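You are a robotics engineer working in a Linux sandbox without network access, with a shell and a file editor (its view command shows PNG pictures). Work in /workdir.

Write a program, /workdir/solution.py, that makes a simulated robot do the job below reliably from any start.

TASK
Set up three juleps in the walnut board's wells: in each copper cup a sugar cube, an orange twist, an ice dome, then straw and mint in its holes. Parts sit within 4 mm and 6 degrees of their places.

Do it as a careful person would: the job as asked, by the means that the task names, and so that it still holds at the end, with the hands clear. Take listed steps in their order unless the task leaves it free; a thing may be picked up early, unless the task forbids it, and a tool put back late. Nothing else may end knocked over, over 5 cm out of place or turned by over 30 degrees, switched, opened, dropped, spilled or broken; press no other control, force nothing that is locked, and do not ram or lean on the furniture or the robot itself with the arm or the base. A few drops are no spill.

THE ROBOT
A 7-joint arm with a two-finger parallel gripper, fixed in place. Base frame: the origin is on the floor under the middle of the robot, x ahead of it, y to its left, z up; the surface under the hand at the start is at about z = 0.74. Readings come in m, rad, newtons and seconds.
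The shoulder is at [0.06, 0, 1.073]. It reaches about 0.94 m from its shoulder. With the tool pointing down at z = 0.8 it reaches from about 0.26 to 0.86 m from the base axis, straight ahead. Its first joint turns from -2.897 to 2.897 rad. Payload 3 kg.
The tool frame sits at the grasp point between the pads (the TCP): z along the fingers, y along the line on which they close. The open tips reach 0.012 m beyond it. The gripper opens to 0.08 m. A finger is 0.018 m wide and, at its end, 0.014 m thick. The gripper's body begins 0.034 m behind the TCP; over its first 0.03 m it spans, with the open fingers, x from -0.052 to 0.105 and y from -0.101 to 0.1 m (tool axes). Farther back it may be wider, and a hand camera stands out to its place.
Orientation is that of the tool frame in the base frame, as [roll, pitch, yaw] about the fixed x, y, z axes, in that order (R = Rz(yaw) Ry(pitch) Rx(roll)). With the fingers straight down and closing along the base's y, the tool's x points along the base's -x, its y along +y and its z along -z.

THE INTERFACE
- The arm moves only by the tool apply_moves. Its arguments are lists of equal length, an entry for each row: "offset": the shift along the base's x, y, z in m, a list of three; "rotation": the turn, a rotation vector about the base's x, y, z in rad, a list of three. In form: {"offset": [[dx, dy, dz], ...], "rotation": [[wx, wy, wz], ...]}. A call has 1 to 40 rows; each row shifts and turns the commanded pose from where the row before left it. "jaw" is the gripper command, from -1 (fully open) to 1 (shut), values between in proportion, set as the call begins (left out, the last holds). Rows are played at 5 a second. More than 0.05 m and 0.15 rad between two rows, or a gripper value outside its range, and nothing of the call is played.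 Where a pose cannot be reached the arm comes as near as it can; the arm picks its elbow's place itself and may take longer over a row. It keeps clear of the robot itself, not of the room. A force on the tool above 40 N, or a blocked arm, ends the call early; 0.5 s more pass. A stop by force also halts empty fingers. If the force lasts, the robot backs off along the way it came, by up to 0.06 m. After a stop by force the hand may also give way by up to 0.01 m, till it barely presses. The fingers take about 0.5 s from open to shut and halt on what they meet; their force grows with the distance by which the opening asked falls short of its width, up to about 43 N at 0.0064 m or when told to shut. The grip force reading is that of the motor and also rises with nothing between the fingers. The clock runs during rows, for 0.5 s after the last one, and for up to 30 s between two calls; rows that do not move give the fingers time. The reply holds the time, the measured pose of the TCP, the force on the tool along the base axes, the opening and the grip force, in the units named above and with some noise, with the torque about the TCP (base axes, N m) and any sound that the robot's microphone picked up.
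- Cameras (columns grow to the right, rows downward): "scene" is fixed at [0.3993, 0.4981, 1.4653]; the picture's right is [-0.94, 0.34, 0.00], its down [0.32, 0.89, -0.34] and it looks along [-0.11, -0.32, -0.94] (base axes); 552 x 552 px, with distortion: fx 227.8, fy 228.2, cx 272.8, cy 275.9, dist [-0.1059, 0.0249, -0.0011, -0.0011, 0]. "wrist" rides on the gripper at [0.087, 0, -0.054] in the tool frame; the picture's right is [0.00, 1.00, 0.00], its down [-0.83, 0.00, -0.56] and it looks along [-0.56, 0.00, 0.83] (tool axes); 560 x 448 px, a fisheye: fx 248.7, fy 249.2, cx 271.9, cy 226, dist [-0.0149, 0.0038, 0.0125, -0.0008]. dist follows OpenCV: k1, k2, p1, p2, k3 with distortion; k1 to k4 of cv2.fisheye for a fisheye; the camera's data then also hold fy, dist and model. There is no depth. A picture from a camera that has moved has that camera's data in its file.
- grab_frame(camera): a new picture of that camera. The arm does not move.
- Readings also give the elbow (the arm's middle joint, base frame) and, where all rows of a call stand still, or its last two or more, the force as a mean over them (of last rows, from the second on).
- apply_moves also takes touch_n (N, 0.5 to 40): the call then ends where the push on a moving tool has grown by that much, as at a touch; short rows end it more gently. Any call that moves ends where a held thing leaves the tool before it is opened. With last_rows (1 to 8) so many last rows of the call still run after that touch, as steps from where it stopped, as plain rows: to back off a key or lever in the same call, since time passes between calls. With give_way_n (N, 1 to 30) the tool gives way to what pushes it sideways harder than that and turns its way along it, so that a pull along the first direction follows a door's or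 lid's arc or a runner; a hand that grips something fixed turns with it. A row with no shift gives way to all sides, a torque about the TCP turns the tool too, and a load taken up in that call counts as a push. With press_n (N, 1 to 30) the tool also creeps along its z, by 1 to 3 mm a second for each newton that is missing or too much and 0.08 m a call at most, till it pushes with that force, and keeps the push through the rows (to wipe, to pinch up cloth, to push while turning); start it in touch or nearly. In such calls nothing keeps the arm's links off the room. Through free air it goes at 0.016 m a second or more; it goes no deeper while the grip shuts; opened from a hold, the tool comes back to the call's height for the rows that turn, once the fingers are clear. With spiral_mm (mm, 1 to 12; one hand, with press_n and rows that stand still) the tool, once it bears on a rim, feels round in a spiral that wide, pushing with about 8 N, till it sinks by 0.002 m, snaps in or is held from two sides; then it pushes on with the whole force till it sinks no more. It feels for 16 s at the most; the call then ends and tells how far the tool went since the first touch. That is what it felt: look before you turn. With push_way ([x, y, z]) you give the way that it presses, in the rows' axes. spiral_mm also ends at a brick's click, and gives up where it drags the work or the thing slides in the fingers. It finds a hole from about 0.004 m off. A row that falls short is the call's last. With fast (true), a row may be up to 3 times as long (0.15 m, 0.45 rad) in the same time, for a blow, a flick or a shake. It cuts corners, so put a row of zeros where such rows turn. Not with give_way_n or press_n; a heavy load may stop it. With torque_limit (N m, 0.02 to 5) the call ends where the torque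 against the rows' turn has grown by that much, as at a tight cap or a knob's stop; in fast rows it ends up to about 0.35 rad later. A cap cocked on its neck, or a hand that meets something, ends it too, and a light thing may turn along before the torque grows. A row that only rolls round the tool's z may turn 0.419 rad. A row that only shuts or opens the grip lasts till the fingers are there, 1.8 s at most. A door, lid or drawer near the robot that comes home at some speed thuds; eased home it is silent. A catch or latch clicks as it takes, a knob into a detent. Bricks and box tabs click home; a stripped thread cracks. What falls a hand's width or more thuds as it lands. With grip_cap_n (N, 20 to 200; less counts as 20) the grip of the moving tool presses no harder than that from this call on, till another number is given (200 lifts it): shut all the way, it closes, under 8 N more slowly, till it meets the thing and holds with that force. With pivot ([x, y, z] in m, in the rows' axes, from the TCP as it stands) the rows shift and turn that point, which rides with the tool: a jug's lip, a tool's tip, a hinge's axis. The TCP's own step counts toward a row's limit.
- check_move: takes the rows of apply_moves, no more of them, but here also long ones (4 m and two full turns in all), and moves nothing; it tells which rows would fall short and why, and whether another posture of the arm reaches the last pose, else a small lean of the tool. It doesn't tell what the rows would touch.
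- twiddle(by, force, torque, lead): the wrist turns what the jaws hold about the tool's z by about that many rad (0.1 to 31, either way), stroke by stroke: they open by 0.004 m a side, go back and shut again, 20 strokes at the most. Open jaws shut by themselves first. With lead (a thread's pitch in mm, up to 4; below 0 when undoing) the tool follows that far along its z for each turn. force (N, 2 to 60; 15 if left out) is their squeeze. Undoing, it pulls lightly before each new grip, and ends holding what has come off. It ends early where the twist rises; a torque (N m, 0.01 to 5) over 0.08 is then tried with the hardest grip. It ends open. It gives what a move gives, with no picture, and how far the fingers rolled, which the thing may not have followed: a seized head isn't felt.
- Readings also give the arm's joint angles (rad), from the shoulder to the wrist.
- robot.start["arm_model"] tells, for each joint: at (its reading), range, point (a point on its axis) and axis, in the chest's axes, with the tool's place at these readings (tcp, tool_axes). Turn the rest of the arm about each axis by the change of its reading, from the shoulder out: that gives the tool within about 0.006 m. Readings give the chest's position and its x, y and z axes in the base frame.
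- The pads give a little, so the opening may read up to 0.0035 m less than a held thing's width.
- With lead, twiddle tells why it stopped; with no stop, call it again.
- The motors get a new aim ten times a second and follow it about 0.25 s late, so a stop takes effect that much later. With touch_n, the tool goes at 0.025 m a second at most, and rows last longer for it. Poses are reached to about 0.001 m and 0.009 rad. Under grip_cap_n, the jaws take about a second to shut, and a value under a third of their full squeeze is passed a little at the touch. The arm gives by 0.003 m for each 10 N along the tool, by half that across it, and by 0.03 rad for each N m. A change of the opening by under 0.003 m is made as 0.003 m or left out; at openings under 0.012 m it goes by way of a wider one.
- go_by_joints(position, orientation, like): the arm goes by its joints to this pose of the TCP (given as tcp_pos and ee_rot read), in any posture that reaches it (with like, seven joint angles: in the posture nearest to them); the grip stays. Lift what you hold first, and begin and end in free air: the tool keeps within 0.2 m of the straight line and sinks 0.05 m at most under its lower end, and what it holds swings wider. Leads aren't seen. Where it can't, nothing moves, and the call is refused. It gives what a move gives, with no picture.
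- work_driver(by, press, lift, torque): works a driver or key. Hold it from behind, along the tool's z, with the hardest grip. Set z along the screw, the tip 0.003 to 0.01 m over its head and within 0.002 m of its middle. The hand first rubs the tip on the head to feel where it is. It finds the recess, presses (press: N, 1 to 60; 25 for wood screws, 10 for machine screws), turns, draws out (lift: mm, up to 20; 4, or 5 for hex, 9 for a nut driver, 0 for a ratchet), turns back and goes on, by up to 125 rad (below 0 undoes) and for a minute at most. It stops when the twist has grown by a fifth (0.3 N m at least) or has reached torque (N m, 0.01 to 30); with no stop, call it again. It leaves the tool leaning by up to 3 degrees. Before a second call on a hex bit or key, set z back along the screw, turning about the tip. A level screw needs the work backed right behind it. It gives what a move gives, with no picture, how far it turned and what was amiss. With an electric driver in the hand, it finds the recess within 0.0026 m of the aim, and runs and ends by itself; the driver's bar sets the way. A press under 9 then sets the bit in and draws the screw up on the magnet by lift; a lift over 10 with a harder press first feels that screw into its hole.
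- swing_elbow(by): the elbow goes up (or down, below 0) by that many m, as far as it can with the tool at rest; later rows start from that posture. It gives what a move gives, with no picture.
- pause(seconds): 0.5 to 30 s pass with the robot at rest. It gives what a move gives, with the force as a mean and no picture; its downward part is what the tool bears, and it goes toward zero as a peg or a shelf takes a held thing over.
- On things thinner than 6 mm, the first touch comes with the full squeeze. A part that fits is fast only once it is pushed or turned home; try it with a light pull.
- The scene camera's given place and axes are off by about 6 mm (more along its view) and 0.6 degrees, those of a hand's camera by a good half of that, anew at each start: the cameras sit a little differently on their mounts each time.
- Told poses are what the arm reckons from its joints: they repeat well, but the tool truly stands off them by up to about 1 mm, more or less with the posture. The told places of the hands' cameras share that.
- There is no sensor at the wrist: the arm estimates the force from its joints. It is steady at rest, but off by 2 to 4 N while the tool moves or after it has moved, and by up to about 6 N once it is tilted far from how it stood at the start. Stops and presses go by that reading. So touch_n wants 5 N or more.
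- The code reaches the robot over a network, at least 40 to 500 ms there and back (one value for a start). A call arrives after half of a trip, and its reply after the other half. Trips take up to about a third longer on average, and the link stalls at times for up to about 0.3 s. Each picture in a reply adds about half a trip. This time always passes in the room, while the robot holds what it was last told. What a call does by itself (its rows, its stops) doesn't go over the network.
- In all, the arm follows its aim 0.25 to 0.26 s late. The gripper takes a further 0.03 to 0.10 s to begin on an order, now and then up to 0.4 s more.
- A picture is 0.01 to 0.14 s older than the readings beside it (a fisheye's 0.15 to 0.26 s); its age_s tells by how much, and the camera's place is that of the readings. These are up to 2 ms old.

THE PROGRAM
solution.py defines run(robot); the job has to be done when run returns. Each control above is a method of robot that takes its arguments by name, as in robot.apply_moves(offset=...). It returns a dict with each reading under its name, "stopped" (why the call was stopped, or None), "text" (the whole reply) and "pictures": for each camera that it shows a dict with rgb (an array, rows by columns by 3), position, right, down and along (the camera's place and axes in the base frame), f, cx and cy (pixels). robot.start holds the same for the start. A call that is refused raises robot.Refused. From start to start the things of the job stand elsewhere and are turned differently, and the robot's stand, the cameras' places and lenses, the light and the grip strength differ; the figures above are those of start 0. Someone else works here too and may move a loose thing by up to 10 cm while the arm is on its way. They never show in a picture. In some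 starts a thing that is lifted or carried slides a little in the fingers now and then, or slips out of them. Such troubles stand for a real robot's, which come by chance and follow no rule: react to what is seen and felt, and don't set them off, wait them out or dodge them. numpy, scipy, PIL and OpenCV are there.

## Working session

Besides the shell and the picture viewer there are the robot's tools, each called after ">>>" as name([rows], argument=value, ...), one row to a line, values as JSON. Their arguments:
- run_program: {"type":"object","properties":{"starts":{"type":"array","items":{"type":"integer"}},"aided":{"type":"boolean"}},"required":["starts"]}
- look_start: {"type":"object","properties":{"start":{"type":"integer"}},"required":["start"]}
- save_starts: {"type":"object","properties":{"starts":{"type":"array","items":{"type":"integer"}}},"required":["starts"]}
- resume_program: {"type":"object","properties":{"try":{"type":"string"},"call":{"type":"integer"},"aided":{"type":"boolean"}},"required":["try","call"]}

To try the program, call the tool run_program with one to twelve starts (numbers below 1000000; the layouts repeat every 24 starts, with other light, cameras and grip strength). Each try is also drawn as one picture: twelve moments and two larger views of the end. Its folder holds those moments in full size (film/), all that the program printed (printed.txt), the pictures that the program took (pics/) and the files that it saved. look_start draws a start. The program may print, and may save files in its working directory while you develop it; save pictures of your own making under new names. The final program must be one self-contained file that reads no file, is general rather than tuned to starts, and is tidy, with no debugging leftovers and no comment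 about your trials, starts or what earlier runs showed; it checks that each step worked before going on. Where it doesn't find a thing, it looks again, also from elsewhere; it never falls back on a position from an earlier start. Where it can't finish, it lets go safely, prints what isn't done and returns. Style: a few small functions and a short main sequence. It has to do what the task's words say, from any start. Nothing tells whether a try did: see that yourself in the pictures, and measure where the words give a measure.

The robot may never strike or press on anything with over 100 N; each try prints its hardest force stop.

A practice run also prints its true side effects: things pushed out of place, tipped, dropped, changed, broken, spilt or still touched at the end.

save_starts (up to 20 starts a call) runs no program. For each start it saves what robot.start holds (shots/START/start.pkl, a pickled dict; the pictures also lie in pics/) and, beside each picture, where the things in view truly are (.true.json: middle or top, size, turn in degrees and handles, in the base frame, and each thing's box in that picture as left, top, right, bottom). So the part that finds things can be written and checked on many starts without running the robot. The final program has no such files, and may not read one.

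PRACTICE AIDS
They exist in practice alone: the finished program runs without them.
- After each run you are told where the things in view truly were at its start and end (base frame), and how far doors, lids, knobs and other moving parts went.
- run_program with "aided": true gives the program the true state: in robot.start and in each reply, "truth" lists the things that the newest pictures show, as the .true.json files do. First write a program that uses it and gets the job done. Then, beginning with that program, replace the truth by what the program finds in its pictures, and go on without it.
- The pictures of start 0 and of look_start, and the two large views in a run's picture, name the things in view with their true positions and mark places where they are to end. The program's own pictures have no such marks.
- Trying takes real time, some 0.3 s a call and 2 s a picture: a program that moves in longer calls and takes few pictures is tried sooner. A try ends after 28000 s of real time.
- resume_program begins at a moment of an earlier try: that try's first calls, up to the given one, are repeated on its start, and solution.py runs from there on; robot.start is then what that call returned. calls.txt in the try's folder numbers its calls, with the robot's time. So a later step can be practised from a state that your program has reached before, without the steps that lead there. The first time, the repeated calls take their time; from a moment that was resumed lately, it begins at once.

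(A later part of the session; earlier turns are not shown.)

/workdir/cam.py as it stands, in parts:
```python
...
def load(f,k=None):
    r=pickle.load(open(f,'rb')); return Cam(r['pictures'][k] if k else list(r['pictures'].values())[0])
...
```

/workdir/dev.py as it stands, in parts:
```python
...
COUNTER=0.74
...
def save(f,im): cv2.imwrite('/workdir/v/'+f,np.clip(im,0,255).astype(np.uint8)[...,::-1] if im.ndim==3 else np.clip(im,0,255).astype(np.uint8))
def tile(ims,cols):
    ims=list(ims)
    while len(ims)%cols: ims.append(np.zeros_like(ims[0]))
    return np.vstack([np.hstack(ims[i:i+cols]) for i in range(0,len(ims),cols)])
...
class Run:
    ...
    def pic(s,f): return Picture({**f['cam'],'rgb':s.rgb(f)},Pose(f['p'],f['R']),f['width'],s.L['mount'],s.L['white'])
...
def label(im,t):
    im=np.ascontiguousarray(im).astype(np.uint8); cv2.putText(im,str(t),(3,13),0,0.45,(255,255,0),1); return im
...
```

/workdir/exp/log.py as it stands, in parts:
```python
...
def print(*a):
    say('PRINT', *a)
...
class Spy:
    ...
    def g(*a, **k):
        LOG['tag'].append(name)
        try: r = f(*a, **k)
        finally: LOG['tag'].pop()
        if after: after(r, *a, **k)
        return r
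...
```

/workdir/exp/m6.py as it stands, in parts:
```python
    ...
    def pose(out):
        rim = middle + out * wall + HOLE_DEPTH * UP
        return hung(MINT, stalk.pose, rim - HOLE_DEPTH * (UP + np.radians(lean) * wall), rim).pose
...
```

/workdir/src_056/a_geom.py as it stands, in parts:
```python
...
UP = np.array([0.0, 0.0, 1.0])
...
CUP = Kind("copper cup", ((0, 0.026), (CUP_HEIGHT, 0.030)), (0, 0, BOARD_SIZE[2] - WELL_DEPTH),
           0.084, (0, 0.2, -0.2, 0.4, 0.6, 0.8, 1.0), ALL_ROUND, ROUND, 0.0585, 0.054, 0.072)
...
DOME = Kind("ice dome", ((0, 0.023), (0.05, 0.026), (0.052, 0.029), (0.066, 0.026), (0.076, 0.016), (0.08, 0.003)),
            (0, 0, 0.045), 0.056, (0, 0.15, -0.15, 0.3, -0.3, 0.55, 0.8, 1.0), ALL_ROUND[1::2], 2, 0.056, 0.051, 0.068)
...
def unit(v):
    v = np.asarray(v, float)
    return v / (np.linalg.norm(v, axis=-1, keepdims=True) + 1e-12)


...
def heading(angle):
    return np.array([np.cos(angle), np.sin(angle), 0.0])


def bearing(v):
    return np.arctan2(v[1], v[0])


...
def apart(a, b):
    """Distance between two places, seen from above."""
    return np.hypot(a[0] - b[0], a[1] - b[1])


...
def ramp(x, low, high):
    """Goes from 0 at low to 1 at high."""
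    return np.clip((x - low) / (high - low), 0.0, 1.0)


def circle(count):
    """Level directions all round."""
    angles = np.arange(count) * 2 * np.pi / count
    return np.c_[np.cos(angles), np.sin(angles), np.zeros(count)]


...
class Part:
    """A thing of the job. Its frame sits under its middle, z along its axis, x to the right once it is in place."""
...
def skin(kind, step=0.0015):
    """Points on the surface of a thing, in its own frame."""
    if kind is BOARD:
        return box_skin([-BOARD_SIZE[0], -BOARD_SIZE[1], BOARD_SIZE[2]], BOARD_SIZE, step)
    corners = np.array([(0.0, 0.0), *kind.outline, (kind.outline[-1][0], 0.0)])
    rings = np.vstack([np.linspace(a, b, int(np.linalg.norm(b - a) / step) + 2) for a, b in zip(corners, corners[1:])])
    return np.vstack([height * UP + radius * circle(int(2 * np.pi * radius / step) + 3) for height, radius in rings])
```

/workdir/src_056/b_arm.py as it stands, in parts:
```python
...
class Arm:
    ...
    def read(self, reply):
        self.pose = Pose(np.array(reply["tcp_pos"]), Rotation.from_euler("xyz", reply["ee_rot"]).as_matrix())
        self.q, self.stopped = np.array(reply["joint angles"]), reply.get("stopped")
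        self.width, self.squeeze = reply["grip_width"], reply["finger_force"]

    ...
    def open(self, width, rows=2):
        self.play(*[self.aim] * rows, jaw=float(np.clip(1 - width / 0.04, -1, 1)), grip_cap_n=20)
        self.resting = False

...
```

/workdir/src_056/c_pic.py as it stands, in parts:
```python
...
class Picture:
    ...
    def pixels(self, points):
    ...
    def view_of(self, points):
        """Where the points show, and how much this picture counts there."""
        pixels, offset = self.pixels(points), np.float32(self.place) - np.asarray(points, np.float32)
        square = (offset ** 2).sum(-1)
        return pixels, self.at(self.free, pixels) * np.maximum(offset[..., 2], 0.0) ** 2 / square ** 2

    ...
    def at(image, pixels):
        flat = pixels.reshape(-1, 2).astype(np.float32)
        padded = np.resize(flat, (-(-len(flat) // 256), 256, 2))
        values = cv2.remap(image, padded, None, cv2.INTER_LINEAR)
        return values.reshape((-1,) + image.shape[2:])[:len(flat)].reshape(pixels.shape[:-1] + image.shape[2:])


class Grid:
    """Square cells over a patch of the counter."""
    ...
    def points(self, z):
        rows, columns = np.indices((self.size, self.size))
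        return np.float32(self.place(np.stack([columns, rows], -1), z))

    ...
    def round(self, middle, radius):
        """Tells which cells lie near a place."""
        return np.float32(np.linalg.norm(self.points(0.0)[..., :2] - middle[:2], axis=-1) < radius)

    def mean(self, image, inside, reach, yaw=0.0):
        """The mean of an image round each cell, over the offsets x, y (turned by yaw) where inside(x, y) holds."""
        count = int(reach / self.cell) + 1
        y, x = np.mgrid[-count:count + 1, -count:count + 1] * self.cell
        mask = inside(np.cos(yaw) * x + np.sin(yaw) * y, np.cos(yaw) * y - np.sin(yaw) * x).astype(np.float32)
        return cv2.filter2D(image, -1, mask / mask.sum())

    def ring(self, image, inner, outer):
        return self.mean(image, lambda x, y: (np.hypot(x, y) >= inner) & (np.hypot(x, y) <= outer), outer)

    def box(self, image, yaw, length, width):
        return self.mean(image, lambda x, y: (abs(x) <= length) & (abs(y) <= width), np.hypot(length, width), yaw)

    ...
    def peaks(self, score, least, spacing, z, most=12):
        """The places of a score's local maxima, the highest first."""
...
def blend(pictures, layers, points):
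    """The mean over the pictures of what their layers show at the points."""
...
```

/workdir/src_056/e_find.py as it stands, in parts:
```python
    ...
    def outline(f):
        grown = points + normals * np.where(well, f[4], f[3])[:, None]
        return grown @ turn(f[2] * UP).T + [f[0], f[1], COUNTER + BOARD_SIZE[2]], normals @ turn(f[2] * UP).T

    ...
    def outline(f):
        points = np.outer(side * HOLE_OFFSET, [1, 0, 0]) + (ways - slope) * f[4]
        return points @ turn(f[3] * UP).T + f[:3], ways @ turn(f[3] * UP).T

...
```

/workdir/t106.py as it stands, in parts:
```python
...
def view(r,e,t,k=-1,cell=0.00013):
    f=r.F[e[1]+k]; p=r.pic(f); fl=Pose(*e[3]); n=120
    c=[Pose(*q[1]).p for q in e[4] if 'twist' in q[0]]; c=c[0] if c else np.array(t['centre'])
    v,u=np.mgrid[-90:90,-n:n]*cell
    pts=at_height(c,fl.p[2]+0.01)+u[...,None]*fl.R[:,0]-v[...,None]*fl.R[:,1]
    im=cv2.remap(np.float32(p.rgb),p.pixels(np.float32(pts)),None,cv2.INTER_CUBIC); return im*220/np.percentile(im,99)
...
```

View /workdir/v/a.png

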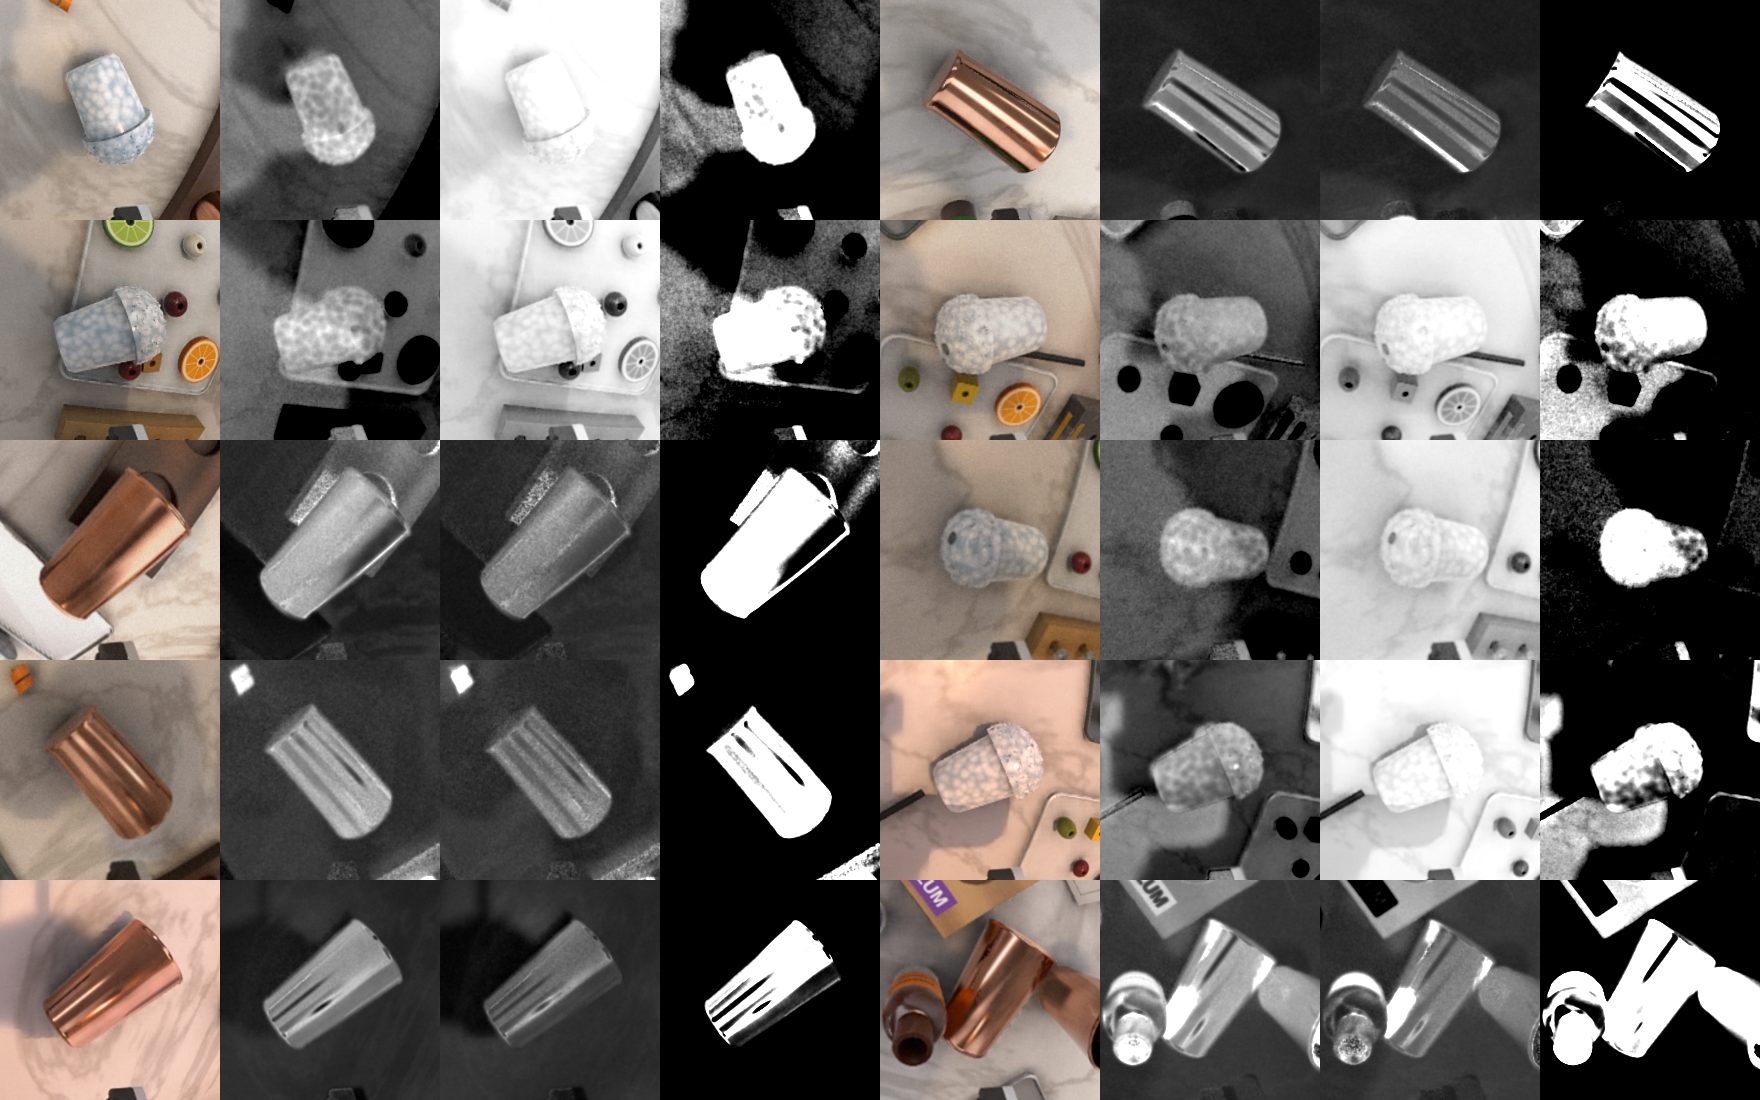

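```bash
cd /workdir && cat > fall.py <<'E'
from scipy.optimize import minimize
def sheen(kind, picture):
    """A layer in which copper, or crushed ice, stands out."""
    if kind is CUP:
        return ramp(picture.red, 0.0, 0.2)
    cool = picture.blue - picture.red
    mottle = cv2.GaussianBlur(np.minimum(abs(cv2.GaussianBlur(cool, (0, 0), 1.2) - cv2.GaussianBlur(cool, (0, 0), 3)), 0.02), (0, 0), 2)
    return ramp(cv2.morphologyEx(cool, cv2.MORPH_CLOSE, np.ones((7, 7))), -0.1, 0.25) * 1.5


def stands_out(picture, layer, points, band):
    """How clearly the outline of a body shows in a layer, within a band of pixels, and the share of it that is in view."""
    hull = cv2.convexHull(picture.pixels(points))[:, 0]
    hull = np.vstack([hull, hull[:1]])
    run = np.r_[0, np.cumsum(np.linalg.norm(np.diff(hull, axis=0), axis=1))]
    rim = np.transpose([np.interp(np.linspace(0, run[-1], 64), run, axis) for axis in hull.T])
    spots = rim + unit(np.gradient(rim, axis=0))[:, ::-1] * [band, -band] * np.linspace(-1, 1, 8)[:, None, None]
    shades, free = picture.at(layer, spots), picture.at(picture.free, spots).min(0)
    return (free * np.tanh(3 * (shades[:4] - shades[4:]).mean(0))).mean(), free.mean()


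def fit_fallen(kind, pictures, layers, middle, yaw):
    """A cup or dome that lies on its side, by its outline."""
    body, (length, _), rise = skin(kind, 0.008), kind.outline[-1], 0.045 if kind is CUP else 0.15

    def lying(f):
        way = unit(heading(f[3]) + f[4] * UP)
        return Part(kind, f[:3] - way * length / 2, way=way)

    def clarity(f, band):
        seen, free = np.sum([stands_out(p, layer, lying(f).pose(body), band) for p, layer in zip(pictures, layers)], 0)
        return seen / max(free, 1.5)

    options = []
    for ahead in (yaw, yaw + np.pi):
        f = np.r_[middle, ahead, rise]
        for band in (10, 4):
            simplex = f + np.vstack([np.zeros(5), np.diag([0.001, 0.001, 0.001, 0.02, 0.02]) * band])
            f = minimize(lambda f: (f[4] - rise) ** 2 - clarity(f, band), f, method="Nelder-Mead",
                         options={"initial_simplex": simplex, "maxfev": 200}).x
        options.append((clarity(f, band), lying(f)))
    best = max(options, key=lambda option: option[0])
    best[1].quality = best[0]; best[1].other = min(o[0] for o in options)
    return best[1]


def find_fallen(kind, pictures, middle, reach):
    grid, half, z = Grid(middle, reach + 0.05, 0.004), kind.outline[-1][0] / 2, COUNTER + 0.028
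    layers, found = [sheen(kind, picture) for picture in pictures], []
    image = blend(pictures, layers, grid.points(z))
    for spot in grid.peaks(grid.ring(image, 0.0, 0.028) - grid.ring(image, 0.045, 0.06), 0.2, 0.04, z, most=6):
        near = grid.round(spot, 0.025)
        _, spot, yaw = grid.best(lambda yaw: grid.box(image, yaw, half, 0.026) - grid.box(image, yaw, half + 0.012, 0.038) + near,
                                 np.radians(np.arange(0, 180, 6)), z)
        best = sorted(range(len(pictures)), key=lambda k: -pictures[k].view_of(spot[None])[1][0])[:4]
        found.append(fit_fallen(kind, [pictures[k] for k in best], [layers[k] for k in best], spot, yaw))
    return found
E
cat > t164.py <<'E'
from dev import *
exec(open('fall.py').read())
cases=pickle.load(open('data/fell.pkl','rb')); ims=[]; R={}
for name,n,kind,t in cases:
    if t['tilt']<45: continue
    r=R.setdefault(name,None) or Run(name); R[name]=r; k=CUP if 'cup' in kind else DOME; c=np.array(t['centre'])
    spot=[e for e in r.L['events'] if e[0]=='fell' and e[1]==n][0][3]
    for tag,fs,mid,reach in (('wide',r.F[n-6:n-3],spot,0.17),('near',r.F[n-3:n],c,0.02)):
        P=[r.pic(f) for f in fs]; t0=time.time(); F=find_fallen(k,P,mid,reach)
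        good=[f for f in F if apart(f.middle,c)<0.02]
        print(name[4:],k.name[-4:],tag,'%.1fs'%(time.time()-t0),['q %.2f/%.2f off %s yaw %.0f(%d) tilt %.0f(%d)'%(f.quality,f.other,(c-f.middle)*1e3,np.degrees(bearing(f.way)),t['yaw'],np.degrees(np.arccos(f.way[2])),t['tilt']) for f in good],'false',np.array([f.quality for f in F if f not in good]))
    for f in good[:1]:
        p=P[1]; im=np.ascontiguousarray(p.rgb).copy(); cv2.polylines(im,[cv2.convexHull(p.pixels(f.pose(skin(k)))).astype(np.int32)],True,(0,255,0),1); cv2.circle(im,tuple(map(int,p.pixels(f.foot))),3,(0,0,255),-1)
        cc=np.clip(p.pixels(c).astype(int),0,[559,447]); ims.append(np.pad(im,((110,110),(110,110),(0,0)))[cc[1]:cc[1]+220,cc[0]:cc[0]+220])
save('a.png',tile(ims,5))
E
python3 t164.py
```

```text
start108 dome wide 3.1s ['q 0.82/0.66 off [-2.27  0.85  1.42] yaw -7(-87) tilt 80(81)'] false [0.43 0.25 0.29 0.2  0.28]
start108 dome near 0.5s ['q 0.71/0.51 off [-2.56  0.42  1.97] yaw -8(-87) tilt 79(81)'] false []
start108  cup wide 3.2s ['q 0.92/0.79 off [ 1.64 -1.29  2.28] yaw 119(29) tilt 87(87)'] false [0.64 0.37 0.42 0.45 0.5 ]
start108  cup near 0.4s ['q 0.85/0.74 off [ 0.9  -0.98  2.03] yaw 120(29) tilt 85(87)'] false []
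start108 dome wide 3.3s ['q 0.50/0.45 off [-5.27  0.6  11.03] yaw 71(-20) tilt 79(85)'] false [0.35 0.32 0.14 0.34 0.28]
start108 dome near 0.5s [] false [0.29]
start112 dome wide 3.2s ['q 0.66/0.56 off [2.75 0.95 1.08] yaw -158(158) tilt 80(81)'] false [0.45 0.46 0.41 0.31 0.33]
start112 dome near 0.5s ['q 0.57/0.42 off [3.03 0.74 2.47] yaw -159(158) tilt 78(81)'] false []
start112  cup wide 3.2s ['q 0.60/0.53 off [-0.55  2.17 10.34] yaw -168(-76) tilt 95(83)'] false [0.49 0.22 0.3  0.39 0.33]
start112  cup near 0.5s ['q 0.59/0.51 off [-3.61  1.59 13.69] yaw -170(-76) tilt 93(83)'] false []
start119 dome wide 2.5s ['q 0.72/0.57 off [ 2.47 -0.59  1.78] yaw -176(-93) tilt 79(81)'] false [0.27 0.32 0.37 0.08]
start119 dome near 0.5s ['q 0.66/0.47 off [ 1.46 -0.64  2.07] yaw -174(-93) tilt 78(81)'] false []
start119  cup wide 3.2s ['q 0.96/0.78 off [-0.86 -0.03  1.93] yaw 105(-164) tilt 86(87)'] false [0.38 0.55 0.42 0.6  0.29]
start119  cup near 0.5s ['q 0.92/0.76 off [-0.82 -0.01  1.98] yaw 105(-164) tilt 86(87)'] false []
start21 dome wide 3.2s ['q 0.71/0.58 off [ 1.29 -2.1   3.31] yaw 84(-12) tilt 77(81)'] false [0.49 0.2  0.17 0.37 0.14]
start21 dome near 0.4s ['q 0.61/0.47 off [ 1.32 -2.28  2.49] yaw 84(-12) tilt 77(81)'] false []
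start21  cup wide 3.4s ['q 0.95/0.84 off [1.62 1.31 3.03] yaw 133(-115) tilt 86(87)'] false [0.89 0.49 0.55 0.33 0.45]
start21  cup near 0.5s ['q 0.88/0.75 off [1.43 0.94 3.73] yaw 133(-115) tilt 88(87)'] false []
start73  cup wide 3.4s [] false [0.3  0.54 0.63 0.51 0.54 0.21]
start73  cup near 1.5s ['q 0.84/0.66 off [-1.08 -0.51  0.97] yaw 73(159) tilt 87(87)'] false [0.33 0.23]
```

View /workdir/v/a.png

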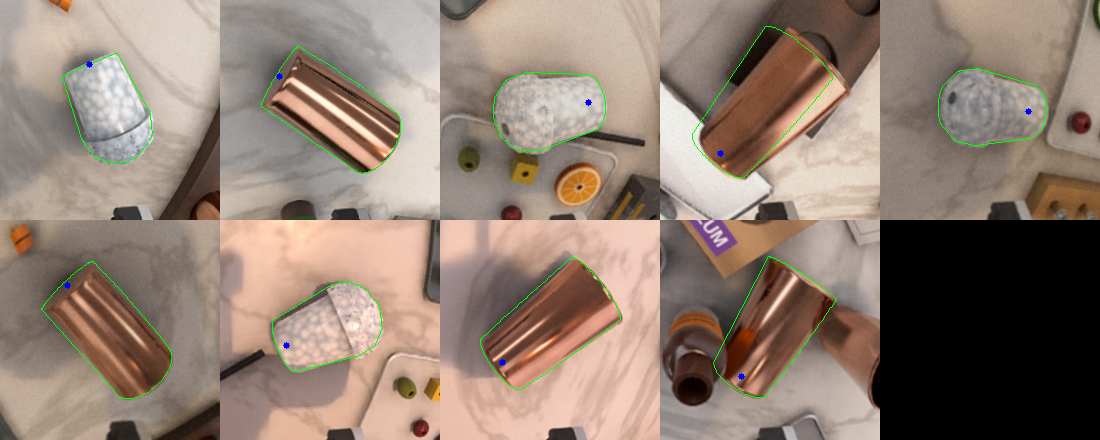

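```bash
cd /workdir && cat > t165.py <<'E'
from dev import *
exec(open('fall.py').read())
out=[]
for name in ('056_start21','056_start73','055_start142','055_start108','055_start21'):
    if not os.path.exists('runs/'+name): continue
    r=Run(name); S=[f for f in r.F if f['tag']=='survey'][-31:]; sets=[(S,r.L['middle']-0.1*heading(r.L['far']),0.45)]
    sets+=[(r.F[e[1]-6:e[1]-3],e[3],0.17) for e in r.L['events'] if e[0]=='fell'][:4]
    for fs,mid,reach in sets:
        P=[r.pic(f) for f in fs]; T=[t for f in fs for t in f['truth'] if 60<t['tilt']<120]
        for k in (CUP,DOME):
            for f in find_fallen(k,P,mid,reach):
                if any(apart(t['centre'],f.middle)<0.02 and k.name[-3:] in t['name'] for t in T): continue
                p=max(P,key=lambda p:p.view_of(f.middle[None])[1][0]); im=np.ascontiguousarray(p.rgb).copy(); cv2.polylines(im,[cv2.convexHull(p.pixels(f.pose(skin(k)))).astype(np.int32)],True,(0,255,0),1)
                cc=np.clip(p.pixels(f.middle).astype(int),0,[559,447]); out.append((f.quality+0.15*(k is DOME),label(np.pad(im,((90,90),(90,90),(0,0)))[cc[1]:cc[1]+180,cc[0]:cc[0]+180],'%s %.2f z%.0f t%.0f'%(k.name[-3:],f.quality,(f.middle[2]-COUNTER)*1e3,np.degrees(np.arccos(f.way[2]))))))
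out.sort(key=lambda o:-o[0]); save('a.png',tile([o[1] for o in out[:24]],8))
E
timeout 560 python3 t165.py
```

```text
(no output)
```

View /workdir/v/a.png

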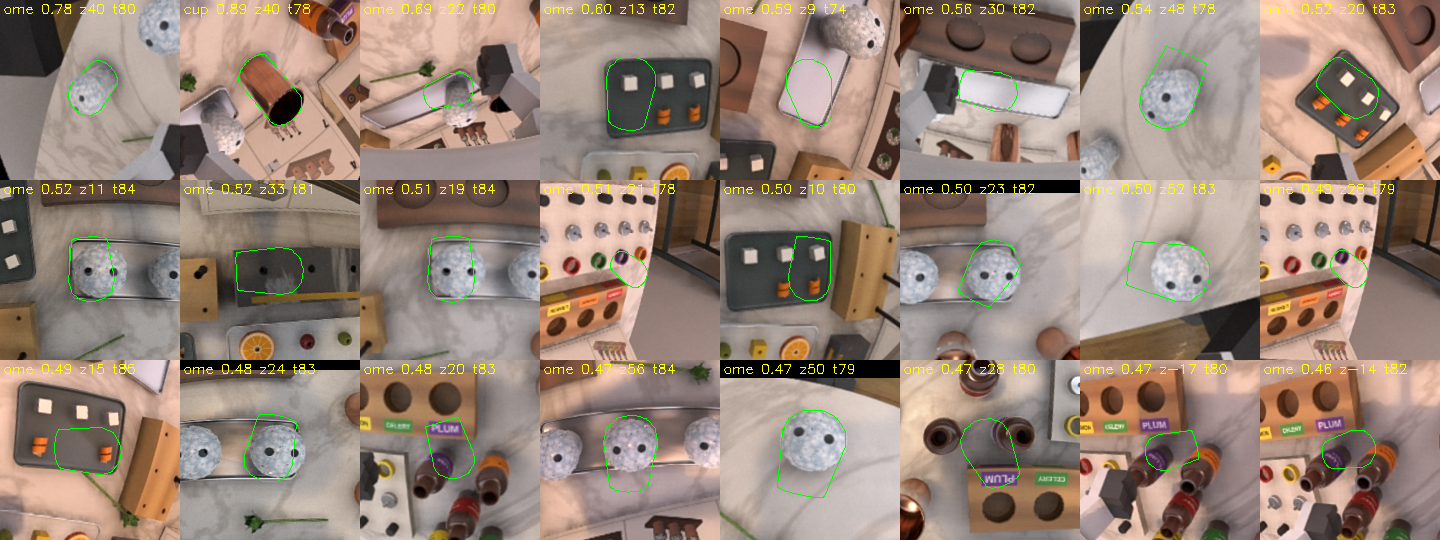

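```bash
cd /workdir && cat > t166.py <<'E'
from dev import *
exec(open('fall.py').read())
def mottle(p,s0,s1):
    cool=p.blue-p.red
    return cv2.medianBlur(np.abs(cv2.GaussianBlur(cool,(0,0),s0)-cv2.GaussianBlur(cool,(0,0),s1)),5)
cases=pickle.load(open('data/fell.pkl','rb')); ims=[]; R={}
for name,n,kind,t in cases:
    if t['tilt']<45 or 'dome' not in kind: continue
    r=R.setdefault(name,None) or Run(name); R[name]=r
    for k in (5,2):
        p=r.pic(r.F[n-k]); g=lambda a: np.uint8(np.clip(a,0,1)*255)[...,None].repeat(3,2)
        cool=p.blue-p.red; d=lambda a: cv2.GaussianBlur(a,(0,0),1)-cv2.GaussianBlur(a,(0,0),3)
        m=cv2.GaussianBlur(np.clip(-d(cool)*d(p.light),-1e-3,1e-3),(0,0),4)
        if k==5: ims+=[cv2.resize(x,(420,336)) for x in(p.rgb,g(m*1500+0.1))]
        else: ims+=[cv2.resize(x,(420,336)) for x in(p.rgb,g(m*1500+0.1))]
save('a.png',tile(ims,4))
E
python3 t166.py
```

```text
(no output)
```

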